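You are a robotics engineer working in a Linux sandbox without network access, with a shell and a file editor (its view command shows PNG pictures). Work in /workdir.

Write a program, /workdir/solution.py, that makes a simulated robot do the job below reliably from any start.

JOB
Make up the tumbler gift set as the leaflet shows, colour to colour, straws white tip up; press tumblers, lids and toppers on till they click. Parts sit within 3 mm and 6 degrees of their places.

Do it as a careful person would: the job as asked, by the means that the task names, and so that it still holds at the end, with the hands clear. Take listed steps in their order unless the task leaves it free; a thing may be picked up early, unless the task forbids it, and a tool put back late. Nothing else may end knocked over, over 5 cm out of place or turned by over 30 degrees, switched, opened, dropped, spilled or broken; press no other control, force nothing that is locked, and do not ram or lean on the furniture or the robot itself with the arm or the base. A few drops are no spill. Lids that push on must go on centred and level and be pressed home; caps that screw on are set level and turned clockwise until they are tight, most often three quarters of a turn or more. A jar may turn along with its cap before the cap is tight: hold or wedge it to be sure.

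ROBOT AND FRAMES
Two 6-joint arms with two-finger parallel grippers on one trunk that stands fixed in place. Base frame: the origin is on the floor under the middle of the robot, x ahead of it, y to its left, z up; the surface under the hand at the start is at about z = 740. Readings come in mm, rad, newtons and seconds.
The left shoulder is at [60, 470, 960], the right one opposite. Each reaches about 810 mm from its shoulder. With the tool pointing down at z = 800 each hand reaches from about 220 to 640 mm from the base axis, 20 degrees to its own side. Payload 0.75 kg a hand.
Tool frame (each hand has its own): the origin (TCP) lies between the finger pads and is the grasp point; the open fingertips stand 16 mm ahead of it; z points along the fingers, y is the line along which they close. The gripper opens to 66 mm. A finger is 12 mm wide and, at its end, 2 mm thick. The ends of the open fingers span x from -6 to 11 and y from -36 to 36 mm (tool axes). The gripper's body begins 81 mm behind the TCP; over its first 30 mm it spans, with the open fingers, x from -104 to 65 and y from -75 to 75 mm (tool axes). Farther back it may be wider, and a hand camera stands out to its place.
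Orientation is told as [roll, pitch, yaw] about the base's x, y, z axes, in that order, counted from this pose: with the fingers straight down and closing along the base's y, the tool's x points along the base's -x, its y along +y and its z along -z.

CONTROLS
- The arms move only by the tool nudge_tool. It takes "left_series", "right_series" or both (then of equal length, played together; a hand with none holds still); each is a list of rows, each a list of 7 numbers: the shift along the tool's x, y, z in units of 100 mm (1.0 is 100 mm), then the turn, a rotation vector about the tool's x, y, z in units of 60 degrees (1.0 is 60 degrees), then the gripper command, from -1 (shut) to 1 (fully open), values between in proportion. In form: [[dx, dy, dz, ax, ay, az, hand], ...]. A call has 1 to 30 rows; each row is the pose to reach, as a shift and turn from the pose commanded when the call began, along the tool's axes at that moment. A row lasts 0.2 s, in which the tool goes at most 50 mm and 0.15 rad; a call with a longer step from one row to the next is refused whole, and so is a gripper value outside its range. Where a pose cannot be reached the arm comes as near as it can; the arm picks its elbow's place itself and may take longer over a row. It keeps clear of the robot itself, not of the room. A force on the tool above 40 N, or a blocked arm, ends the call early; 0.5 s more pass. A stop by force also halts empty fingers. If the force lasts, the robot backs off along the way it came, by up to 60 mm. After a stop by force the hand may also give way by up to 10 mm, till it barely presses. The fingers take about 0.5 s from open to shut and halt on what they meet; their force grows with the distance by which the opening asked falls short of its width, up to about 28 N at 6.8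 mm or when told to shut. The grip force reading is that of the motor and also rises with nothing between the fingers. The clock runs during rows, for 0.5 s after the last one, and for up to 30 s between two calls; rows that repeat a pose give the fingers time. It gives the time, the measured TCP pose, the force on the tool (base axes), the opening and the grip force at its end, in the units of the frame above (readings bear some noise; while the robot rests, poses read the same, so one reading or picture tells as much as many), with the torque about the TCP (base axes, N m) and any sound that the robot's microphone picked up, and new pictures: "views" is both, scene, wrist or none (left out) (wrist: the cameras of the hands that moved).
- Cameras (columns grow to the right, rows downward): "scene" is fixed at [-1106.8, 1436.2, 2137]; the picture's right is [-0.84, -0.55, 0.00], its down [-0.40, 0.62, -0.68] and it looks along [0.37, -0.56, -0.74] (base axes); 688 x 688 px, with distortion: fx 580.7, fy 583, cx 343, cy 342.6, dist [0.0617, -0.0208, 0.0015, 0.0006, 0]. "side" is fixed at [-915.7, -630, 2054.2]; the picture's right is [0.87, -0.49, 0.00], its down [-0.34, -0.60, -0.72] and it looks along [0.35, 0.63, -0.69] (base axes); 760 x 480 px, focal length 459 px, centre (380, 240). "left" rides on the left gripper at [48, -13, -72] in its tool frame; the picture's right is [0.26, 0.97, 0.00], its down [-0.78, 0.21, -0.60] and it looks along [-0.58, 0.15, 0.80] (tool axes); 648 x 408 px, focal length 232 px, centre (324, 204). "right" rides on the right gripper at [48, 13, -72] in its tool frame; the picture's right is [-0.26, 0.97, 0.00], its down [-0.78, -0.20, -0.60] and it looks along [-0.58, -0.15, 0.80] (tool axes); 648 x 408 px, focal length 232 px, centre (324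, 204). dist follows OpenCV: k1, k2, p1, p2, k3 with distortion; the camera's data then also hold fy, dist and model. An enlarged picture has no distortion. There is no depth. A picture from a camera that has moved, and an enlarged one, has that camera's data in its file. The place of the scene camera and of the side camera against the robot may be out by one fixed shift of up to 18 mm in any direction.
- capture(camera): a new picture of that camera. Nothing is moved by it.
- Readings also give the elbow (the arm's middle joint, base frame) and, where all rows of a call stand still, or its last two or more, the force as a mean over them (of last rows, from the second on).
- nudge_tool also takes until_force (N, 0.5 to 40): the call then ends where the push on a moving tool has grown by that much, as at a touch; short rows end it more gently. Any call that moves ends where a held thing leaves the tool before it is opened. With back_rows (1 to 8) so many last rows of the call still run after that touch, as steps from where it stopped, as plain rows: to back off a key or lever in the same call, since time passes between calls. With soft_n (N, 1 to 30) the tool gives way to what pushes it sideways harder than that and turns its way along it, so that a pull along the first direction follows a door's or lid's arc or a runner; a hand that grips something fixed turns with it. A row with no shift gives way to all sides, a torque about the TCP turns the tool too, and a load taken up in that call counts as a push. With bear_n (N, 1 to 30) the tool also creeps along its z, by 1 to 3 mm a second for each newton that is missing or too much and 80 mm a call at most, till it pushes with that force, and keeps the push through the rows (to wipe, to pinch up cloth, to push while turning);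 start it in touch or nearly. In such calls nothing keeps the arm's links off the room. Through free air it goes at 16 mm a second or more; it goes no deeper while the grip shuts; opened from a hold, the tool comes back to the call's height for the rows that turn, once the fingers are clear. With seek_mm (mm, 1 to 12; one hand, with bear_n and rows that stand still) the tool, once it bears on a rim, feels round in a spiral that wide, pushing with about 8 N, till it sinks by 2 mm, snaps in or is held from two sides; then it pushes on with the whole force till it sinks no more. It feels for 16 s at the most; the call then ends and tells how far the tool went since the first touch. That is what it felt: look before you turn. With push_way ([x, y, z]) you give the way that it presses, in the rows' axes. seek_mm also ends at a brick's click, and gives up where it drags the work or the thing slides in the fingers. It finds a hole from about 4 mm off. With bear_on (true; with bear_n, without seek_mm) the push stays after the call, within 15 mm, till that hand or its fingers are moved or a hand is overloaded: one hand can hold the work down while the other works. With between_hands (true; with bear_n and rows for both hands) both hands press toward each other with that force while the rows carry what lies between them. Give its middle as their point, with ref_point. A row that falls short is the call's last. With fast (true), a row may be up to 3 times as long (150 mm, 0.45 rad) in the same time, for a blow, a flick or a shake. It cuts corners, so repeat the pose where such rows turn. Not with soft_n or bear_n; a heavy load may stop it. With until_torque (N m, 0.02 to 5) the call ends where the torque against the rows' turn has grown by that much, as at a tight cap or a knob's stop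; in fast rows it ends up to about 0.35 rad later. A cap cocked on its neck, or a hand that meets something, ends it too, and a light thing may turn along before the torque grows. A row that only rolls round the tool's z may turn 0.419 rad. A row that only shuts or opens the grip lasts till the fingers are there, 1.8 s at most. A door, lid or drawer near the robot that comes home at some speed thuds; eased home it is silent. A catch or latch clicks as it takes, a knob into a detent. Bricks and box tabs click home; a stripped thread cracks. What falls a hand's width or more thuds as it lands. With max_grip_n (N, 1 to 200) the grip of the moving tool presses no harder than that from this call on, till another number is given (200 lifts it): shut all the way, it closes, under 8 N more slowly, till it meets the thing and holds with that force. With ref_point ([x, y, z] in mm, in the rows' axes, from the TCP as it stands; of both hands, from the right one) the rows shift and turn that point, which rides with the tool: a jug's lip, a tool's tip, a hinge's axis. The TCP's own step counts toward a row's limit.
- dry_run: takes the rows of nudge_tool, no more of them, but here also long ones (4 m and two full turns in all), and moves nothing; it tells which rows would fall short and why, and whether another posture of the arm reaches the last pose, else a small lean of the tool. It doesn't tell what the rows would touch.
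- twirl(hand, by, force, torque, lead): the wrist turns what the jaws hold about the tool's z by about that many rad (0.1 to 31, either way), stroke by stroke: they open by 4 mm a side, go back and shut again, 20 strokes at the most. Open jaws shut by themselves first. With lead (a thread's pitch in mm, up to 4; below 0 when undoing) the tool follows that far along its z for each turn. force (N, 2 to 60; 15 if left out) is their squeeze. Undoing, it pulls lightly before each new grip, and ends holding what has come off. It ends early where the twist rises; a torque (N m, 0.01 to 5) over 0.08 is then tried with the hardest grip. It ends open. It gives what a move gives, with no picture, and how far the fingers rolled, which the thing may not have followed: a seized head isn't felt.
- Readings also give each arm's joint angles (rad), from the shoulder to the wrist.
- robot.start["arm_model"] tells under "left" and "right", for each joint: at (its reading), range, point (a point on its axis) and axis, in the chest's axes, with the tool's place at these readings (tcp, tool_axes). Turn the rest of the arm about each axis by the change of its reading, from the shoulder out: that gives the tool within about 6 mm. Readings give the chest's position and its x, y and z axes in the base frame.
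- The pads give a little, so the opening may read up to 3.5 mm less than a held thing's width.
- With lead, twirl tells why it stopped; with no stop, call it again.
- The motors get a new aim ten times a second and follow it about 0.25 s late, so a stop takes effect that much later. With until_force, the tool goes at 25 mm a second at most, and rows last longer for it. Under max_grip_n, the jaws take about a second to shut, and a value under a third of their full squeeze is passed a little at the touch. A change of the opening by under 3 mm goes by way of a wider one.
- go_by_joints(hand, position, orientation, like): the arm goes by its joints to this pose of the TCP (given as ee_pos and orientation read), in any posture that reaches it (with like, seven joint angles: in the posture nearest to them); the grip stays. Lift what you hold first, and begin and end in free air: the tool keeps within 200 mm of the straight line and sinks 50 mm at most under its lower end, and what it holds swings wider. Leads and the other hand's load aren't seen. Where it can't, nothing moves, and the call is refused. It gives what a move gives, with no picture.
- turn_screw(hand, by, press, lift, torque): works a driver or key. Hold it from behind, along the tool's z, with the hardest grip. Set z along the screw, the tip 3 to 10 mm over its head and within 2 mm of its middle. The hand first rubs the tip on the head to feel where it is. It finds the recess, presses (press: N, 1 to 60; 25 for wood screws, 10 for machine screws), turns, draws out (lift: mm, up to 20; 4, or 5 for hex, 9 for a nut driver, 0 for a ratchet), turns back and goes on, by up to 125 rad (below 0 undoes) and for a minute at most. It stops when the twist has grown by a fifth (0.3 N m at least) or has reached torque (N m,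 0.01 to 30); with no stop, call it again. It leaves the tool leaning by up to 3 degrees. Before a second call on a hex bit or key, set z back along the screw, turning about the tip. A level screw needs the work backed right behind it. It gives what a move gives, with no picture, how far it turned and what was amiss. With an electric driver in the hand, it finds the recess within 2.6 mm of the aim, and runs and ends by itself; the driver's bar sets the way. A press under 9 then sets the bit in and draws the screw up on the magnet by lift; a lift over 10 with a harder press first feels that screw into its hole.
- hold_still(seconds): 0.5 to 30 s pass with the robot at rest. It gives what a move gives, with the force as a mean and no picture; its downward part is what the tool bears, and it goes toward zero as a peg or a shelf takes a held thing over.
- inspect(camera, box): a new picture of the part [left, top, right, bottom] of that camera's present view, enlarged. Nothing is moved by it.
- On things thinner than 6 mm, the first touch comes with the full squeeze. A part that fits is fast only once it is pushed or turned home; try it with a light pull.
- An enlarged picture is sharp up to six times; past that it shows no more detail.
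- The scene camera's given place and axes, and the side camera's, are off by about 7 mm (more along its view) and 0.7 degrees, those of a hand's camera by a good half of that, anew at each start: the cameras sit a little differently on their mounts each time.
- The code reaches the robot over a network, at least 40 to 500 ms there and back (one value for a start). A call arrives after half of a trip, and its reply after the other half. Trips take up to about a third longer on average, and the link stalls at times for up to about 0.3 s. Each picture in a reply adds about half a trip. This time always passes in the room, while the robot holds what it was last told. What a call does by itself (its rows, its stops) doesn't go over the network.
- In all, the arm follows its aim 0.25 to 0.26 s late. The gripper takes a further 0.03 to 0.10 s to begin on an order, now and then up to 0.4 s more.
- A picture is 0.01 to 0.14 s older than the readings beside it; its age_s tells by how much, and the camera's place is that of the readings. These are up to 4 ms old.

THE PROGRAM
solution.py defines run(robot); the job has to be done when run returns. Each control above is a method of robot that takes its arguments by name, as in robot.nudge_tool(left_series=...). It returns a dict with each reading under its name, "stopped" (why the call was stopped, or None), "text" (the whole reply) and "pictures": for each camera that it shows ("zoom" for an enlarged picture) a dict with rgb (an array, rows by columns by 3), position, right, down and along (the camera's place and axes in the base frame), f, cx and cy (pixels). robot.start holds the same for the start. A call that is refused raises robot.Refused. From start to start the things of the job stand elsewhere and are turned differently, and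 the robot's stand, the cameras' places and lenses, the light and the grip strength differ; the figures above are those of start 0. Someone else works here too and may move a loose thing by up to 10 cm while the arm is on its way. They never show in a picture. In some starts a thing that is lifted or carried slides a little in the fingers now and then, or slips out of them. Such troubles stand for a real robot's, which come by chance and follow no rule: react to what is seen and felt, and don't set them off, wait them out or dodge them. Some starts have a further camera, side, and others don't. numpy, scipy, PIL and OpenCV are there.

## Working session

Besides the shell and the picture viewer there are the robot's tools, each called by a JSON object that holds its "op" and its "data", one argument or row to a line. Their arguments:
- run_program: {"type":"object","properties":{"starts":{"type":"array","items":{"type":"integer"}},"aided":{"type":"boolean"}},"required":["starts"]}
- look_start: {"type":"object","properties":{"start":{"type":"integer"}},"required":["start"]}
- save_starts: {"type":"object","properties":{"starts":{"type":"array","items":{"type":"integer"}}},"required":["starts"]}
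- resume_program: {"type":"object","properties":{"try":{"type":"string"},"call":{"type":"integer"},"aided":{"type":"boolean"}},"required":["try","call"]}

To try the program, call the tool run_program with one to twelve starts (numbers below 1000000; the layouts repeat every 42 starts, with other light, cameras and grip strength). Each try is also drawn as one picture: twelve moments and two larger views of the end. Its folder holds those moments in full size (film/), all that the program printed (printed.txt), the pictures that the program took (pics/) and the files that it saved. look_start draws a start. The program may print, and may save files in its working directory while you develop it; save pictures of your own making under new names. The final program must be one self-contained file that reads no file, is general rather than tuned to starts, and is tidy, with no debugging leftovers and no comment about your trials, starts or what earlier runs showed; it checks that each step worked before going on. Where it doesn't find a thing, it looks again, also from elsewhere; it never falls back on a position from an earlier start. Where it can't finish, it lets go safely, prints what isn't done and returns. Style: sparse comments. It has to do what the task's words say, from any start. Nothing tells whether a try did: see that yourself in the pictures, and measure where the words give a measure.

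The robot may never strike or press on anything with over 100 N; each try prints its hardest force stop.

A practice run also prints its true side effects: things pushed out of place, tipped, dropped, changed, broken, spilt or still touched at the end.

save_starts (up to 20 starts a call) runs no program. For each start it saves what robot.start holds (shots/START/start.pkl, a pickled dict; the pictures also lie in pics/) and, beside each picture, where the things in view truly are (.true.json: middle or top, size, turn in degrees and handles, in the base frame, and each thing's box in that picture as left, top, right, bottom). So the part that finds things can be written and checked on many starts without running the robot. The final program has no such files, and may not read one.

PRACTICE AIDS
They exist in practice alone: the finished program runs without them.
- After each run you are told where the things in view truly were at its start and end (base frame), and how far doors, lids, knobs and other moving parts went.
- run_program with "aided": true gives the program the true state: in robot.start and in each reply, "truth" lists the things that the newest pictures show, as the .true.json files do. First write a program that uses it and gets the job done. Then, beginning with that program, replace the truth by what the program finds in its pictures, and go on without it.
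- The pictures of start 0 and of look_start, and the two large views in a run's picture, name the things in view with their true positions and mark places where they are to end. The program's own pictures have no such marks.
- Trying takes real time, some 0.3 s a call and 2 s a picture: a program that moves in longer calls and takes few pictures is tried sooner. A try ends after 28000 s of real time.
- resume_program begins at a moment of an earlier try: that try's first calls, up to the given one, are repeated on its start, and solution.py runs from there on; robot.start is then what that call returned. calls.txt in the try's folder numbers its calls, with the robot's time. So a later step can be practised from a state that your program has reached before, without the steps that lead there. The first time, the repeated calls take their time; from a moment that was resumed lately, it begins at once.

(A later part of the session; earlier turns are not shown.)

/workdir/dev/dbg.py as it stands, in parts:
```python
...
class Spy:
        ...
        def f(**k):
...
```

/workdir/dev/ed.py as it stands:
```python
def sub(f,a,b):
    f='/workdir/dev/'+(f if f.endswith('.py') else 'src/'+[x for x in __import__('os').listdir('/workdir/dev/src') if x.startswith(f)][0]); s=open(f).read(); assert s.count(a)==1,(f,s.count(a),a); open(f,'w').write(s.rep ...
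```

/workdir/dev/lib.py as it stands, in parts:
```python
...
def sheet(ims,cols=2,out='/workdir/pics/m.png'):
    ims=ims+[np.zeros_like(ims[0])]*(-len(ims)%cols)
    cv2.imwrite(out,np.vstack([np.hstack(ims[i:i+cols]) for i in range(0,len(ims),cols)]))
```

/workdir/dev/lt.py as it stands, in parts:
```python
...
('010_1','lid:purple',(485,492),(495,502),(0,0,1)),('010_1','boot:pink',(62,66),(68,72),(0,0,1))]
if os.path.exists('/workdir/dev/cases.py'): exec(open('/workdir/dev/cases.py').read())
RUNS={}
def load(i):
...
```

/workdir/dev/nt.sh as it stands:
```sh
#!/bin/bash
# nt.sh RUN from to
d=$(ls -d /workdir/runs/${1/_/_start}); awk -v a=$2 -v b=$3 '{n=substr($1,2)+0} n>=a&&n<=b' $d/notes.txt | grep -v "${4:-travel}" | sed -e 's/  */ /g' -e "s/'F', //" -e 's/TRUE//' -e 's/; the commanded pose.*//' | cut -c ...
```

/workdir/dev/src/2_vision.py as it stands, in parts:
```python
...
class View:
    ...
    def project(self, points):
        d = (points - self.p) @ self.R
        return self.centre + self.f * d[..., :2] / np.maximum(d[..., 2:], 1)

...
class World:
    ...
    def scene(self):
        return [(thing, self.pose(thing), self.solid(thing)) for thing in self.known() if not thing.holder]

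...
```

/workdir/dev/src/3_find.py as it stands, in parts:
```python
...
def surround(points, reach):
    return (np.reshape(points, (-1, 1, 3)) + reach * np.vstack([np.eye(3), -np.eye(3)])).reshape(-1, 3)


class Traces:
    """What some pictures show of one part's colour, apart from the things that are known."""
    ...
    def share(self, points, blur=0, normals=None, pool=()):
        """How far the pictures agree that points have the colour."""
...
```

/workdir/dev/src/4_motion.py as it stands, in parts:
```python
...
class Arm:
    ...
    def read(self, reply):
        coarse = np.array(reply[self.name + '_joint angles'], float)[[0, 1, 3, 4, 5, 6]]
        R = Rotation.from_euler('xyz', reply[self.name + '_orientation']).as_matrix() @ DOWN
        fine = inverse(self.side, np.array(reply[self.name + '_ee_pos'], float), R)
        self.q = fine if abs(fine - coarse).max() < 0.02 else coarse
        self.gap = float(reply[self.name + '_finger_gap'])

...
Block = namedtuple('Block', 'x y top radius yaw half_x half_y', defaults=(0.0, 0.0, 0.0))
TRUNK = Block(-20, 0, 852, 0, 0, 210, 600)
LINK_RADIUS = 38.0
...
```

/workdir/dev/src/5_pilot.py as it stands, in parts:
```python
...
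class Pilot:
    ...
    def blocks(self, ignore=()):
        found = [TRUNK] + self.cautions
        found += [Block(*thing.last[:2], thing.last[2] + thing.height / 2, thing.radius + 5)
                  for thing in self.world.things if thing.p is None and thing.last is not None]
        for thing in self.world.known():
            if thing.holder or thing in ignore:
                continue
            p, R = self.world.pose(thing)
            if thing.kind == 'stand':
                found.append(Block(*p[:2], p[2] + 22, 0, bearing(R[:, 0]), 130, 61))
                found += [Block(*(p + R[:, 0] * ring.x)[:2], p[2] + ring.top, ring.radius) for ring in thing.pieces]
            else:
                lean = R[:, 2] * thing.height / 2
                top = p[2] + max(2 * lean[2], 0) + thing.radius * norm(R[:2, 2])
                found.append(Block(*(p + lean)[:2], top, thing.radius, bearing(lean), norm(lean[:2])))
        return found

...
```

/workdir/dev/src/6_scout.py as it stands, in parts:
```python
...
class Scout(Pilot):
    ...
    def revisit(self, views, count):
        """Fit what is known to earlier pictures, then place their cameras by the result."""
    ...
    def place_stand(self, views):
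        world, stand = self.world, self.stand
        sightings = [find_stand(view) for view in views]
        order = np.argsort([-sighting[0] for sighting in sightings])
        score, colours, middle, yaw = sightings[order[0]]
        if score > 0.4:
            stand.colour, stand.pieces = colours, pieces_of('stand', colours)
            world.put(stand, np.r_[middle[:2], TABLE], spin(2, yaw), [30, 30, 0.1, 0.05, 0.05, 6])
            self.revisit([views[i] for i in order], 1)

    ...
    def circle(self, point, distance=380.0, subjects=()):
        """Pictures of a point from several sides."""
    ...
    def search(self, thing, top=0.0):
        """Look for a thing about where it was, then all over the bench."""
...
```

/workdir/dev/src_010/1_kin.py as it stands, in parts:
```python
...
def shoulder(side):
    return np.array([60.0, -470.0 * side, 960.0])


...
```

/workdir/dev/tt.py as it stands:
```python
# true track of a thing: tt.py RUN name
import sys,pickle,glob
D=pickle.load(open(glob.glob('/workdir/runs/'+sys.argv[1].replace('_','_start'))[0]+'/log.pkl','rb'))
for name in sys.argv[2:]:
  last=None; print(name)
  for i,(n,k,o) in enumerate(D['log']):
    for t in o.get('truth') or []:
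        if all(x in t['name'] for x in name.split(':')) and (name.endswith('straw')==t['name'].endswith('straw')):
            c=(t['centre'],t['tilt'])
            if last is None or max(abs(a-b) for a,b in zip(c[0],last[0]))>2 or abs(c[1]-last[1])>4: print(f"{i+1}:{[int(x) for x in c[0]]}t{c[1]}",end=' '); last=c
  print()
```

{"op": "run_program", "data": {
  "starts": [2,5,12,17],
  "aided": true
}}

```text
start 2: the program ran to its end; ended at 1248 s after 455 calls; force stops 0; side effects: none; picture: runs/011_start2/film.png
truly, at the start (base frame, mm): gift stand middle [450.0, 51.0, 755.0], turned -89.0 degrees; pink boot middle [686.0, 314.0, 753.0], turned -126.0 degrees; pink straw middle [385.0, -276.0, 826.0], turned -90.0 degrees; teal boot middle [373.0, 266.0, 757.0], turned -69.0 degrees; teal straw middle [480.0, -276.0, 826.0], turned -90.0 degrees; purple boot middle [289.0, 89.0, 753.0], turned -168.0 degrees; purple straw middle [290.0, -276.0, 826.0], turned -90.0 degrees; pink skinny tumbler middle [357.0, 361.0, 809.0], turned 160.0 degrees; pink straw lid middle [298.0, -13.0, 749.0], turned 161.0 degrees; pink straw topper middle [447.0, -227.0, 756.0], turned -33.0 degrees; teal skinny tumbler middle [309.0, 457.0, 805.0], turned 94.0 degrees; teal straw lid middle [333.0, -385.0, 749.0], turned 44.0 degrees; teal straw topper middle [452.0, -370.0, 752.0], turned 70.0 degrees; purple skinny tumbler middle [454.0, 248.0, 809.0], turned -91.0 degrees; purple straw lid middle [340.0, -154.0, 753.0], turned 28.0 degrees; purple straw topper middle [506.0, -211.0, 756.0], turned 158.0 degrees
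truly, at the end (base frame, mm): gift stand middle [450.0, 51.0, 755.0], turned -89.0 degrees; pink boot middle [445.0, 234.0, 777.0], turned -172.0 degrees; pink straw middle [339.0, -339.0, 774.0], turned -21.0 degrees; teal boot middle [369.0, 248.0, 757.0], turned -82.0 degrees; teal straw middle [559.0, -237.0, 753.0], turned -41.0 degrees; purple straw middle [345.0, -132.0, 756.0], turned -17.0 degrees; pink skinny tumbler middle [382.0, 386.0, 778.0], turned 140.0 degrees; pink straw lid middle [269.0, -407.0, 749.0], turned -10.0 degrees; pink straw topper middle [429.0, -222.0, 755.0], turned -66.0 degrees; teal skinny tumbler middle [386.0, 245.0, 796.0], turned 164.0 degrees; teal straw lid middle [333.0, -385.0, 749.0], turned 44.0 degrees; teal straw topper middle [396.0, -573.0, 751.0], turned 27.0 degrees; purple skinny tumbler middle [459.0, 326.0, 770.0], turned 176.0 degrees; purple straw lid middle [231.0, -351.0, 749.0], turned -33.0 degrees; purple straw topper middle [393.0, -134.0, 756.0], turned -177.0 degrees; red plug middle [390.0, 520.0, 747.0], turned -90.0 degrees
test drop
the purple boot was not found
test drop
test drop
the purple lid was not found
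test drop
test drop
test drop
test drop
test drop
the pink topper was not found
test drop
test drop
test drop
the right hand cannot reach there
the teal straw is not where it was
test drop
scatter not done: ['pink boot', 'teal boot', 'purple boot', 'pink tumbler', 'teal tumbler', 'purple tumbler', 'pink lid', 'teal lid', 'purple lid', 'pink straw', 'teal straw', 'purple straw', 'pink topper', 'teal topper', 'purple topper']
calls 455 wall 1566 sim 1247.6

start 5: the program ran to its end; ended at 1021 s after 420 calls; force stops 0; side effects: none; picture: runs/011_start5/film.png
truly, at the start (base frame, mm): gift stand middle [475.0, 200.0, 755.0], turned -90.0 degrees; pink boot middle [648.0, 538.0, 753.0], turned 55.0 degrees; pink straw middle [435.0, -126.0, 826.0], turned -90.0 degrees; teal boot middle [584.0, 225.0, 753.0], turned -168.0 degrees; teal straw middle [530.0, -126.0, 826.0], turned -90.0 degrees; purple boot middle [348.0, 152.0, 753.0], turned 164.0 degrees; purple straw middle [340.0, -126.0, 826.0], turned -90.0 degrees; pink skinny tumbler middle [357.0, 419.0, 809.0], turned 163.0 degrees; pink straw lid middle [336.0, -226.0, 749.0], turned -92.0 degrees; pink straw topper middle [318.0, 74.0, 752.0], turned -94.0 degrees; teal skinny tumbler middle [312.0, 320.0, 805.0], turned 146.0 degrees; teal straw lid middle [411.0, 10.0, 753.0], turned -106.0 degrees; teal straw topper middle [386.0, -132.0, 756.0], turned 162.0 degrees; purple skinny tumbler middle [433.0, 613.0, 805.0], turned 109.0 degrees; purple straw lid middle [465.0, -73.0, 753.0], turned -87.0 degrees; purple straw topper middle [495.0, -240.0, 752.0], turned -99.0 degrees
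truly, at the end (base frame, mm): gift stand middle [475.0, 200.0, 755.0], turned -90.0 degrees; pink boot middle [648.0, 538.0, 753.0], turned 55.0 degrees; pink straw middle [491.0, -50.0, 764.0], turned -27.0 degrees; teal boot middle [347.0, 212.0, 753.0], turned -167.0 degrees; teal straw middle [531.0, -126.0, 826.0], turned -90.0 degrees; purple boot middle [383.0, 49.0, 762.0], turned 14.0 degrees; purple straw middle [389.0, -30.0, 753.0], turned -31.0 degrees; pink skinny tumbler middle [245.0, 463.0, 769.0], turned 36.0 degrees; pink straw lid middle [425.0, -182.0, 749.0], turned 50.0 degrees; pink straw topper middle [330.0, 84.0, 752.0], turned -95.0 degrees; teal skinny tumbler middle [397.0, 318.0, 783.0], turned 110.0 degrees; teal straw lid middle [332.0, -46.0, 753.0], turned -109.0 degrees; teal straw topper middle [454.0, 20.0, 758.0], turned -141.0 degrees; purple skinny tumbler middle [456.0, 442.0, 771.0], turned -180.0 degrees; purple straw lid middle [465.0, -73.0, 753.0], turned -87.0 degrees; purple straw topper middle [290.0, -352.0, 752.0], turned -59.0 degrees
test drop
test drop
the teal lid is not where it was
the right hand cannot reach there
test drop
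the right hand cannot reach there
test drop
test drop
the right hand cannot reach there
the purple straw is not where it was
the right hand cannot reach there
the pink straw is not where it was
test drop
the left arm was stopped: out of reach
test drop
the pink topper was not found
test drop
scatter not done: ['pink boot', 'teal boot', 'purple boot', 'pink tumbler', 'teal tumbler', 'purple tumbler', 'pink lid', 'teal lid', 'purple lid', 'pink straw', 'teal straw', 'purple straw', 'pink topper', 'teal topper', 'purple topper']
calls 420 wall 1330 sim 1020.9

start 12: the program ran to its end; ended at 1040 s after 406 calls; force stops 0; side effects: set cup pink is still touched; picture: runs/011_start12/film.png
truly, at the start (base frame, mm): gift stand middle [514.0, 144.0, 755.0], turned -110.0 degrees; pink boot middle [441.0, 414.0, 757.0], turned -10.0 degrees; pink straw middle [435.0, -176.0, 826.0], turned -90.0 degrees; teal boot middle [678.0, 426.0, 753.0], turned 45.0 degrees; teal straw middle [530.0, -176.0, 826.0], turned -90.0 degrees; purple boot middle [305.0, 237.0, 753.0], turned 1.0 degrees; purple straw middle [340.0, -176.0, 826.0], turned -90.0 degrees; pink skinny tumbler middle [530.0, 456.0, 809.0], turned -90.0 degrees; pink straw lid middle [306.0, -291.0, 749.0], turned 6.0 degrees; pink straw topper middle [346.0, 132.0, 752.0], turned 39.0 degrees; teal skinny tumbler middle [399.0, 552.0, 805.0], turned 0.0 degrees; teal straw lid middle [327.0, -74.0, 753.0], turned 88.0 degrees; teal straw topper middle [390.0, -139.0, 756.0], turned -149.0 degrees; purple skinny tumbler middle [506.0, 551.0, 805.0], turned -112.0 degrees; purple straw lid middle [431.0, -278.0, 749.0], turned 98.0 degrees; purple straw topper middle [301.0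, 57.0, 752.0], turned 151.0 degrees
truly, at the end (base frame, mm): gift stand middle [514.0, 144.0, 755.0], turned -110.0 degrees; pink boot middle [446.0, 414.0, 757.0], turned -14.0 degrees; pink straw middle [537.0, -129.0, 754.0], turned -49.0 degrees; teal boot middle [396.0, 256.0, 753.0], turned -145.0 degrees; teal straw middle [530.0, -175.0, 826.0], turned -90.0 degrees; purple boot middle [372.0, 198.0, 753.0], turned 1.0 degrees; purple straw middle [340.0, -175.0, 826.0], turned -90.0 degrees; pink skinny tumbler middle [174.0, 113.0, 105.0], turned 25.0 degrees; pink straw lid middle [306.0, -291.0, 749.0], turned 6.0 degrees; pink straw topper middle [264.0, -192.0, 752.0], turned 130.0 degrees; teal skinny tumbler middle [338.0, 466.0, 776.0], turned -21.0 degrees; teal straw lid middle [347.0, -121.0, 753.0], turned 84.0 degrees; teal straw topper middle [274.0, -390.0, 752.0], turned 139.0 degrees; purple skinny tumbler middle [388.0, 82.0, 767.0], turned 144.0 degrees; purple straw lid middle [323.0, -427.0, 749.0], turned -151.0 degrees; purple straw topper middle [320.0, 87.0, 752.0], turned -163.0 degrees
test drop
the right hand cannot reach there
the right hand cannot reach there
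the teal lid is not where it was
test drop
test drop
the purple lid was not found
test drop
test drop
the purple topper was not found
test drop
the right hand cannot reach there
the right hand cannot reach there
test drop
the pink tumbler was not found
the right hand cannot reach there
the pink straw is not where it was
test drop
scatter not done: ['pink boot', 'teal boot', 'purple boot', 'pink tumbler', 'teal tumbler', 'purple tumbler', 'pink lid', 'teal lid', 'purple lid', 'pink straw', 'teal straw', 'purple straw', 'pink topper', 'teal topper', 'purple topper']
calls 406 wall 1341 sim 1039.6

start 17: the program ran to its end; ended at 1073 s after 421 calls; force stops 0; side effects: none; picture: runs/011_start17/film.png
truly, at the start (base frame, mm): gift stand middle [529.0, 104.0, 755.0], turned -88.0 degrees; pink boot middle [422.0, 355.0, 757.0], turned 85.0 degrees; pink straw middle [439.0, -219.0, 826.0], turned -87.0 degrees; teal boot middle [522.0, 355.0, 757.0], turned 84.0 degrees; teal straw middle [533.0, -214.0, 826.0], turned -87.0 degrees; purple boot middle [334.0, 391.0, 757.0], turned -7.0 degrees; purple straw middle [344.0, -223.0, 826.0], turned -87.0 degrees; pink skinny tumbler middle [584.0, 488.0, 805.0], turned -23.0 degrees; pink straw lid middle [368.0, -311.0, 749.0], turned -90.0 degrees; pink straw topper middle [307.0, 80.0, 752.0], turned -134.0 degrees; teal skinny tumbler middle [327.0, 210.0, 805.0], turned 76.0 degrees; teal straw lid middle [516.0, -96.0, 753.0], turned -150.0 degrees; teal straw topper middle [380.0, -10.0, 752.0], turned 85.0 degrees; purple skinny tumbler middle [407.0, 517.0, 805.0], turned 1.0 degrees; purple straw lid middle [419.0, -159.0, 753.0], turned 99.0 degrees; purple straw topper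 middle [369.0, -397.0, 752.0], turned 106.0 degrees
truly, at the end (base frame, mm): gift stand middle [529.0, 104.0, 755.0], turned -88.0 degrees; pink boot middle [452.0, 315.0, 757.0], turned 85.0 degrees; pink straw middle [525.0, -186.0, 753.0], turned -72.0 degrees; teal boot middle [522.0, 355.0, 757.0], turned 84.0 degrees; teal straw middle [446.0, -237.0, 748.0], turned -90.0 degrees; purple boot middle [332.0, 302.0, 757.0], turned -162.0 degrees; purple straw middle [285.0, -290.0, 752.0], turned -19.0 degrees; pink skinny tumbler middle [682.0, 353.0, 767.0], turned -89.0 degrees; pink straw lid middle [383.0, -274.0, 751.0], turned 56.0 degrees; pink straw topper middle [401.0, 283.0, 756.0], turned -170.0 degrees; teal skinny tumbler middle [361.0, 188.0, 805.0], turned 76.0 degrees; teal straw lid middle [445.0, -104.0, 753.0], turned -150.0 degrees; teal straw topper middle [381.0, -9.0, 752.0], turned 84.0 degrees; purple skinny tumbler middle [420.0, 499.0, 805.0], turned -1.0 degrees; purple straw lid middle [384.0, -203.0, 753.0], turned -147.0 degrees; purple straw topper middle [369.0, -397.0, 752.0], turned 106.0 degrees
test drop
test drop
the right hand cannot reach there
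test drop
the pink topper was not found
test drop
test drop
the right hand cannot reach there
the purple straw is not where it was
test drop
test drop
the right hand cannot reach there
the teal straw is not where it was
the teal lid is not where it was
test drop
test drop
scatter not done: ['pink boot', 'teal boot', 'purple boot', 'pink tumbler', 'teal tumbler', 'purple tumbler', 'pink lid', 'teal lid', 'purple lid', 'pink straw', 'teal straw', 'purple straw', 'pink topper', 'teal topper', 'purple topper']
calls 421 wall 1364 sim 1072.1
```

```bash
cd /workdir; for r in 2 5 12 17; do echo == $r; grep -h -e "located" -e MISHAP -e "^\[[0-9]*\] dropped [a-z]* [a-z]* \[" runs/011_start$r/notes.txt | grep -v -e "test drop" -e "dropped test" | sed -e 's/  */ /g' -e 's/\.0,/,/g' -e 's/MISHAP [a-z]* [a-z]*://' | cut -c1-150; done
```

```text
== 2
[68] dropped purple boot [ 619.9 -254.3 898.9]
[78]  the purple boot was not found
[93] dropped purple tumbler [473.2 167.7 846.5]
[110] located purple tumbler [466. 320.9 768.5] [ -1.4 100. -0.7] TRUE [457, 324, 771.0] z[743, 799.0] tilt 90 yaw -178.0
[127] dropped purple lid [ 418.6 -454.4 867.6]
[142]  the purple lid was not found
[158] dropped purple straw [ 361.7 -173.8 871.2]
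[178] located purple straw [ 347.9 -135.2 755.9] [32.5 94.2 8.7] TRUE [345, -132, 756.0] z[743, 768.0] tilt 85 yaw -17.0
[194] dropped purple topper [ 420. -177.9 900.2]
[214] located purple topper [ 395.4 -139.2 756. ] [ -1.3 -98.9 -15. ] TRUE [393, -134, 756.0] z[739, 773.0] tilt 98 yaw -177.0
[233] dropped pink lid [ 416.5 -454.1 866.5]
[247] located pink lid [ 268.7 -409.6 750. ] [ -0.1 -0.3 100. ] TRUE [269, -407, 749.0] z[740, 758.0] tilt 0 yaw -10.0
[261] dropped pink boot [446. 225.3 892.9]
[278] located pink boot [455. 228.8 777.8] [ 37. -79.7 47.7] TRUE [448, 232, 779.0] z[739, 819.0] tilt 61 yaw -164.0
[293] dropped pink topper [ 473.1 -165.5 818.4]
[303]  the pink topper was not found
[319] dropped pink straw [ 417.2 -206.3 814. ]
[336] located pink straw [ 338.9 -343.4 774.5] [-63.2 -76.1 -14.7] TRUE [339, -339, 774.0] z[757, 791.0] tilt 98 yaw -21.0
[351] dropped pink tumbler [422.7 217.3 885.5]
[368] located pink tumbler [391.7 384.2 774.8] [30.5 94.7 10.4] TRUE [382, 386, 778.0] z[737, 818.0] tilt 83 yaw 140.0
[383] dropped teal topper [ 481.1 -220.5 932.1]
[400] located teal topper [ 394.4 -578.1 750.9] [ -9.7 -96.3 25.1] TRUE [396, -573, 751.0] z[733, 770.0] tilt 75 yaw 27.0
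[410]  the right hand cannot reach there
[418]  the teal straw is not where it was
[435] dropped teal tumbler [405.9 260.7 858.7]
[455] located teal tumbler [392.5 242.1 794.7] [-28. -96. 0.3] TRUE [386, 245, 796.0] z[764, 829.0] tilt 90 yaw 164.0
== 5
[70] dropped teal tumbler [367.9 281.8 824.4]
[87] located teal tumbler [399.7 316. 781.6] [95.8 1.4 28.6] TRUE [398, 318, 783.0] z[728, 837.0] tilt 74 yaw 110.0
[101] dropped teal topper [450.1 44. 944.7]
[122] located teal topper [453.2 18.1 757.4] [-44.5 73.6 51. ] TRUE [454, 20, 758.0] z[739, 777.0] tilt 60 yaw -140.0
[124]  the teal lid is not where it was
[145] located teal lid [331.1 -47.6 752.2] [ 0.4 -0.2 100. ] TRUE [332, -46, 753.0] z[744, 762.0] tilt 0 yaw -109.0
[155]  the right hand cannot reach there
[180] dropped teal boot [381.6 246.7 868.3]
[200] located teal boot [348. 210.5 750.8] [ -0.1 -0.5 100. ] TRUE [347, 212, 753.0] z[740, 766.0] tilt 180 yaw -167.0
[210]  the right hand cannot reach there
[235] dropped purple boot [385.3 125.7 900.5]
[256] located purple boot [383.1 46.5 760.8] [ 0.1 34.3 93.9] TRUE [383, 48, 762.0] z[737, 787.0] tilt 20 yaw 14.0
[271] dropped purple tumbler [469.9 460.3 801.3]
[284] located purple tumbler [457.1 439.1 770.7] [ 0.5 -100. -0.3] TRUE [456, 442, 771.0] z[737, 805.0] tilt 90 yaw -180.0
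[294]  the right hand cannot reach there
[302]  the purple straw is not where it was
[314]  the right hand cannot reach there
[322]  the pink straw is not where it was
[339] dropped pink tumbler [356.1 418.5 825.3]
[349]  the left arm was stopped: out of reach
[365] dropped pink topper [402.7 133.1 829.7]
[384]  the pink topper was not found
[402] dropped pink lid [ 419.7 -208.5 868.4]
[420] located pink lid [ 422.8 -184.4 748.3] [ 0.6 -0.3 100. ] TRUE [425, -182, 749.0] z[740, 758.0] tilt 0 yaw 50.0
== 12
[59] dropped teal tumbler [346.7 538.5 800.1]
[72] located teal tumbler [339.6 466.4 775.2] [-25.4 -96.3 -9. ] TRUE [338, 466, 776.0] z[733, 819.0] tilt 95 yaw -21.0
[82]  the right hand cannot reach there
[100]  the right hand cannot reach there
[110]  the teal lid is not where it was
[131] located teal lid [ 356. -119.8 750.6] [ -0. -0.3 100. ] TRUE [348, -121, 753.0] z[744, 762.0] tilt 0 yaw 84.0
[148] dropped teal boot [426.6 228.1 904.3]
[166] located teal boot [401.5 257.7 751.1] [ -0.5 -0.6 100. ] TRUE [396, 256, 753.0] z[740, 766.0] tilt 180 yaw -145.0
[182] dropped purple lid [ 425.1 -364.1 867.2]
[197]  the purple lid was not found
[214] dropped purple tumbler [396.2 78.7 983. ]
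[235] located purple tumbler [394.8 83.4 765.1] [-59. -80.7 -0.8] TRUE [388, 82, 767.0] z[736, 798.0] tilt 90 yaw 143.0
[249] dropped purple topper [420.6 100. 916. ]
[259]  the purple topper was not found
[275] dropped purple boot [436.1 180.4 800.2]
[295] located purple boot [377.2 199.8 752.7] [ -0.4 -0.5 100. ] TRUE [372, 198, 753.0] z[740, 766.0] tilt 0 yaw 1.0
[304]  the right hand cannot reach there
[321]  the right hand cannot reach there
[346] dropped pink tumbler [195.2 214.3 926.2]
[357]  the pink tumbler was not found
[368]  the right hand cannot reach there
[376]  the pink straw is not where it was
[393] dropped pink boot [478.7 347.6 799.5]
[406] located pink boot [448.9 416.8 758.8] [ -0.5 -0.3 100. ] TRUE [446, 414, 757.0] z[744, 770.0] tilt 0 yaw -14.0
== 17
[58] dropped pink tumbler [560.1 257.4 808.7]
[76] located pink tumbler [684.7 343.9 765.4] [100. 0. -0.3] TRUE [682, 353, 767.0] z[730, 804.0] tilt 90 yaw -89.0
[90] dropped pink boot [482.2 238. 806.6]
[107] located pink boot [453.4 309.6 756.5] [ 0.2 0.2 100. ] TRUE [452, 315, 757.0] z[744, 770.0] tilt 0 yaw 85.0
[117]  the right hand cannot reach there
[141] dropped pink topper [395.8 131. 895.6]
[158]  the pink topper was not found
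[176] dropped pink lid [ 418. -304.4 867.7]
[194] located pink lid [ 374.6 -279.4 751.6] [ 0.9 -10.8 99.4] TRUE [383, -274, 751.0] z[738, 764.0] tilt 6 yaw 56.0
[211] dropped purple lid [ 398.1 -149.8 897.5]
[228] located purple lid [ 377. -207.8 753.1] [ -0. 0.2 100. ] TRUE [384, -203, 753.0] z[744, 762.0] tilt 0 yaw -147.0
[237]  the right hand cannot reach there
[245]  the purple straw is not where it was
[262] dropped purple tumbler [461. 430.8 799.8]
[275] located purple tumbler [423.8 493.3 804.8] [ 0.1 -0. 100. ] TRUE [420, 499, 805.0] z[740, 870.0] tilt 0 yaw -1.0
[294] dropped purple boot [371.6 370.1 866.7]
[311] located purple boot [333.8 297.4 756.8] [ 0.1 -0.1 100. ] TRUE [332, 302, 757.0] z[744, 770.0] tilt 0 yaw -162.0
[321]  the right hand cannot reach there
[329]  the teal straw is not where it was
[334]  the teal lid is not where it was
[355] located teal lid [ 440. -110.6 752.5] [ 0.1 -0.2 100. ] TRUE [445, -104, 753.0] z[744, 762.0] tilt 0 yaw -150.0
[368] dropped teal topper [431.9 16. 820. ]
[387] located teal topper [377.2 -13.4 753.5] [ -0.2 0.1 100. ] TRUE [381, -9, 752.0] z[740, 765.0] tilt 0 yaw 84.0
[401] dropped teal tumbler [413.5 151.1 848.2]
[421] located teal tumbler [360.8 182.8 804.2] [ -0. -0. 100.] TRUE [361, 188, 805.0] z[740, 870.0] tilt 0 yaw 76.0
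```

```bash
cd /workdir; python3 - <<'EOF'
import re,pickle,glob
C=[]
for r in (2,5,12,17):
    L=open(f'runs/011_start{r}/notes.txt').read().split('\n'); D=pickle.load(open(f'runs/011_start{r}/log.pkl','rb')); looks=[n for n,b in D['looks'] if not pickle.loads(b)['want']]; start=None; si=None; po=None
    for l in L:
        m=re.match(r'\[(\d+)\]\s+(.*)',l)
        if not m: continue
        n,b=int(m[1]),m[2]
        if b.startswith('MISHAP') and 'not found' not in b: start=n; si=po=None
        elif b.startswith('sightings'): si=n
        elif b.startswith('pose'): po=po or n
        elif b.startswith('located') or 'not found' in b:
            k=re.search(r'(pink|teal|purple) (\w+)',b); w=[x for x in looks if start<x<=si]
            C.append((f'011_{r}',f'{k[2]}:{k[1]}',(w[0],w[-1]),(si+1,po or si),None))
open('dev/cases.py','w').write('CASES+='+repr(C)+'\n')
for i,c in enumerate(C): print(i+13,*c[:4],end='; ')
EOF
echo; bash dev/nt.sh 011_5 339 350 | cut -c1-200; python3 - <<'EOF'
import pickle
D=pickle.load(open('/workdir/runs/011_start5/log.pkl','rb')); n,k,o=D['log'][348]; print([l for l in o['text'].split('\n') if 'reach' in l],o['left_ee_pos'],o['left_joint angles'])
EOF
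for a in "2 76 78" "2 140 142" "2 301 303" "5 370 384" "12 195 197" "12 257 259" "17 145 158"; do set -- $a; bash dev/nt.sh 011_$1 $2 $3 | cut -c1-200; done; python3 dev/tt.py 011_2 purple:boot
```

```text
13 011_2 boot:purple (71, 78) (79, 78); 14 011_2 tumbler:purple (96, 103) (104, 110); 15 011_2 lid:purple (131, 135) (136, 142); 16 011_2 straw:purple (161, 168) (169, 178); 17 011_2 topper:purple (197, 204) (205, 214); 18 011_2 lid:pink (237, 241) (242, 247); 19 011_2 boot:pink (264, 271) (272, 278); 20 011_2 topper:pink (296, 303) (304, 303); 21 011_2 straw:pink (322, 329) (330, 336); 22 011_2 tumbler:pink (354, 361) (362, 368); 23 011_2 topper:teal (386, 393) (394, 400); 24 011_2 tumbler:teal (438, 445) (446, 455); 25 011_5 tumbler:teal (73, 80) (81, 87); 26 011_5 topper:teal (105, 112) (113, 122); 27 011_5 lid:teal (129, 136) (137, 145); 28 011_5 boot:teal (183, 190) (191, 200); 29 011_5 boot:purple (239, 246) (247, 256); 30 011_5 tumbler:purple (274, 278) (279, 284); 31 011_5 topper:pink (368, 375) (376, 384); 32 011_5 lid:pink (406, 413) (414, 420); 33 011_12 tumbler:teal (62, 66) (67, 72); 34 011_12 lid:teal (114, 121) (122, 131); 35 011_12 boot:teal (152, 159) (160, 166); 36 011_12 lid:purple (186, 190) (191, 197); 37 011_12 tumbler:purple (218, 225) (226, 235); 38 011_12 topper:purple (252, 259) (260, 259); 39 011_12 boot:purple (278, 285) (286, 295); 40 011_12 tumbler:pink (350, 357) (358, 357); 41 011_12 boot:pink (396, 400) (401, 406); 42 011_17 tumbler:pink (62, 69) (70, 76); 43 011_17 boot:pink (93, 100) (101, 107); 44 011_17 topper:pink (144, 151) (152, 158); 45 011_17 lid:pink (180, 187) (188, 194); 46 011_17 lid:purple (214, 221) (222, 228); 47 011_17 tumbler:purple (265, 269) (270, 275); 48 011_17 boot:purple (297, 304) (305, 311); 49 011_17 lid:teal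 (338, 345) (346, 355); 50 011_17 topper:teal (371, 378) (379, 387); 51 011_17 tumbler:teal (404, 411) (412, 421); 
[339] dropped pink tumbler [356.1 418.5 825.3]
[346] sightings 0.24 [ 475.7 -508.9 902.4] [ 0. -1. -0.] 0.12 [448.5 102. 795.9] [-0.4 0.9 0.4] 0.54 [238.4 465.3 771.3] [-0.9 0.3 -0.2] 0.12 [732.7 171.7 783.8] [-0.8 0.4 0.3]
[349] MISHAP pink tumbler: the left arm was stopped: out of reach
["left hand out of reach, approached as far as the arm can: row 13 (row 13: the arm would meet the robot's body; short by 4.0 mm and 0.07 rad)"] [140.0, 466.8, 941.6] [-0.194, -1.319, 0.0, 2.756, 0.094, 1.419, -0.447]
[78] sightings 0.15 [661.1 365.1 857.8] [-0.1 0.1 1. ]
[78] MISHAP purple boot: the purple boot was not found
[142] pose 0.19 merit -64 [590.8 188. 886.8] [ 0. -0. 1.] ['84 0.08', '84 0.00', '86 0.00']
[142] pose 0.19 merit -63 [590.9 186.8 895.8] [-0. 0. -1.] ['56 0.11', '56 0.14', '57 0.00']
[142] pose 0.16 merit -65 [588.8 199.3 888. ] [ 0.2 -0.7 -0.7] ['72 0.06', '59 0.02', '59 0.00']
[142] pose 0.15 merit -64 [591.7 196.6 889.7] [-0.1 0.9 0.4] ['84 0.11', '86 0.00', '60 0.00']
[142] pose 0.14 merit -67 [591.5 187.8 897. ] [-0.5 -0.8 0. ] ['57 0.12', '80 0.00', '88 0.00']
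[142] MISHAP purple lid: the purple lid was not found
[303] sightings 0.25 [744.2 677. 816.3] [-0.3 0.9 -0. ]
[303] MISHAP pink topper: the pink topper was not found
[375] sightings 0.28 [261.8 407.7 806.8] [-0.9 -0.5 0. ] 0.33 [469.7 -90.4 763.5] [-0.7 -0.7 0.1]
[384] pose 0.52 merit -99 [470.4 -90.5 763.2] [-0.6 -0.8 0. ] ['92 0.10', '87 0.14', '83 0.10', '69 0.14']
[384] pose 0.51 merit -95 [471.5 -86.2 763.6] [0.2 1. 0. ] ['90 0.11', '68 0.18', '76 0.13', '84 0.15']
[384] pose 0.50 merit -94 [471.8 -84.4 764. ] [-0.2 -1. -0.2] ['73 0.11', '77 0.17', '81 0.16', '76 0.16']
[384] pose 0.49 merit -94 [471.7 -88.7 763.6] [ 0.7 0.6 -0.3] ['73 0.10', '75 0.16', '77 0.18', '78 0.13']
[384] pose 0.47 merit -91 [471. -85.2 765.5] [-0.6 -0.1 0.8] ['81 0.14', '92 0.09', '78 0.04', '83 0.17']
[384] pose 0.52 merit -52 [470.4 -90.5 754. ] [-0.7 -0.8 0. ] ['38 0.18', '46 0.00', '44 0.23', '44 0.20']
[384] pose 0.51 merit -47 [471.5 -86.2 754. ] [0.2 1. 0. ] ['42 0.17', '35 0.03', '43 0.19', '37 0.30']
[384] pose 0.50 merit -44 [471.8 -84.4 754. ] [-0.2 -1. 0. ] ['43 0.14', '35 0.06', '29 0.34', '41 0.22']
[384] pose 0.49 merit -59 [471.7 -88.7 754. ] [0.8 0.6 0. ] ['41 0.22', '55 0.09', '45 0.33', '55 0.11']
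[384] MISHAP pink topper: the pink topper was not found
[197] pose 0.17 merit -66 [694.5 543.3 838.2] [ 0.4 0.5 -0.8] ['58 0.00', '59 0.00', '71 0.00']
[197] pose 0.17 merit -77 [687.2 543.6 841.2] [-1. -0.1 -0. ] ['86 0.00', '86 0.00', '84 0.00']
[197] pose 0.17 merit -61 [703.1 553.5 845.4] [ 0.3 0.9 -0.1] ['86 0.00', '56 0.00', '57 0.00']
[197] pose 0.17 merit -52 [679.8 539.7 841.3] [1. 0.2 0. ] ['59 0.00', '57 0.00', '57 0.00']
[197] pose 0.15 merit -75 [682.4 522.4 841.7] [-0.3 -0.8 -0.5] ['58 0.00', '86 0.00', '86 0.00']
[197] MISHAP purple lid: the purple lid was not found
[259] sightings 0.20 [617.6 449. 873.1] [-1. -0. 0.3] 0.13 [ 355.7 -344.2 771.4] [-0.8 -0.6 -0.2] 0.05 [628.9 608.1 852.4] [-0.5 -0.9 0.2]
[259] MISHAP purple topper: the purple topper was not found
[151] sightings 0.40 [733.7 680.8 814.8] [-1. 0. 0.1] 0.23 [ 501.7 -201.5 753.6] [-1. -0.2 0.1] 0.12 [ 717.7 -194.6 770.4] [-0.7 0.7 0.3]
[158] pose 0.58 merit -74 [751.4 669.1 820.3] [ 0.7 -0.7 0. ] ['76 0.08', '78 0.17', '94 0.06']
[158] pose 0.57 merit -70 [748.2 669.2 824.1] [ 0.1 -0.6 0.8] ['80 0.04', '87 0.24', '97 0.23']
[158] pose 0.57 merit -75 [749. 667. 825.3] [-0.6 0.8 0. ] ['84 0.00', '89 0.13', '80 0.12']
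[158] pose 0.57 merit -80 [753. 668.5 824.8] [-0.9 -0.4 0.1] ['83 0.05', '93 0.19', '94 0.18']
[158] pose 0.56 merit -75 [749.4 668.4 823.9] [-0. 0.9 -0.5] ['72 0.04', '81 0.21', '78 0.22']
[158] MISHAP pink topper: the pink topper was not found
purple:boot
1:[289, 89, 753]t0 61:[289, 90, 782]t0 63:[515, -158, 864]t62 64:[608, -240, 892]t111 65:[932, -505, 775]t65 66:[923, -466, 753]t0 
```

```bash
cd /workdir; cat > /tmp/e.py <<'EOF'
exec(open('/workdir/dev/ed.py').read())
sub('4','TRUNK = Block(-20, 0, 852, 0, 0, 210, 600)','TRUNK = [Block(-20, 0, 852, 0, 0, 210, 600)] + [Block(*shoulder(side)[:2], 1010, 65) for side in (-1, 1)]')
sub('5','found = [TRUNK] + self.cautions','found = TRUNK + self.cautions')
EOF
python3 /tmp/e.py; cat > /tmp/a.py <<'EOF'
import sys; sys.argv=['z']
exec(open('/workdir/dev/lt.py').read())
ims=[]
for i in (20,31,38,44,36,15):
    s,t,V,C,a=load(i); w=s.world; s.revisit(V,4); c=np.array(a['centre'],float); tr=Traces(t,V,c,w.scene()); f=Traces(t,s.first_views,c,s.first_scene); P=surround(c,4)
    print(i,t,c,'now',tr.share(P,5),'first',f.share(P,7),[(round(float(v.read(p,c)),1),round(float(v.read(te,c)),1)) for v,p,te in tr.layers])
    for v in (V+V)[:4]:
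        im=np.clip(v.image,0,255).astype(np.uint8); u=v.project(c); cv2.circle(im,tuple(int(x) for x in u),16,(0,255,0),1); im=np.pad(im,((200,200),(200,200),(0,0))); u=np.clip(u,-60,[700,460]).astype(int)+200
        ims.append(cv2.resize(im[u[1]-55:u[1]+55,u[0]-90:u[0]+90][::-1,::-1,::-1],None,fx=1.8,fy=1.8,interpolation=cv2.INTER_CUBIC))
sheet(ims,4)
EOF
export OMP_NUM_THREADS=1 OPENBLAS_NUM_THREADS=1; python3 /tmp/a.py
```

```text
20 pink topper [ 429. -222.  755.] now [0.9 0.9 0.9 0.9 0.9 0.9] first [0. 0. 0. 0. 0. 0.] [(1.0, 1.0), (1.0, 1.0), (1.0, 1.0), (1.0, 1.0)]
31 pink topper [330.  84. 752.] now [0.8 0.9 0.9 0.9 0.9 0.9] first [0. 0. 0. 0. 0. 0.] [(1.0, 1.0), (1.0, 1.0), (0.7, 1.0), (0.6, 1.0)]
38 purple topper [320.  87. 752.] now [0.9 0.9 0.9 0.9 0.9 0.9] first [0. 0. 0. 0. 0. 0.] [(1.0, 1.0), (1.0, 1.0), (1.0, 1.0), (1.0, 1.0)]
44 pink topper [401. 283. 756.] now [0.9 0.9 0.9 0.9 0.9 0.9] first [0. 0. 0. 0. 0. 0.] [(1.0, 1.0), (1.0, 1.0), (0.0, 0.0), (1.0, 1.0)]
36 purple lid [ 323. -427.  749.] now [0. 0. 0. 0. 0. 0.] first [0. 0. 0. 0. 0. 0.] [(0.0, 1.0), (0.0, 1.0), (0.0, 1.0)]
15 purple lid [ 231. -352.  749.] now [0. 0. 0. 0. 0. 0.] first [0. 0. 0. 0. 0. 0.] [(0.0, 0.0), (0.0, 0.0), (0.0, 0.0)]
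```

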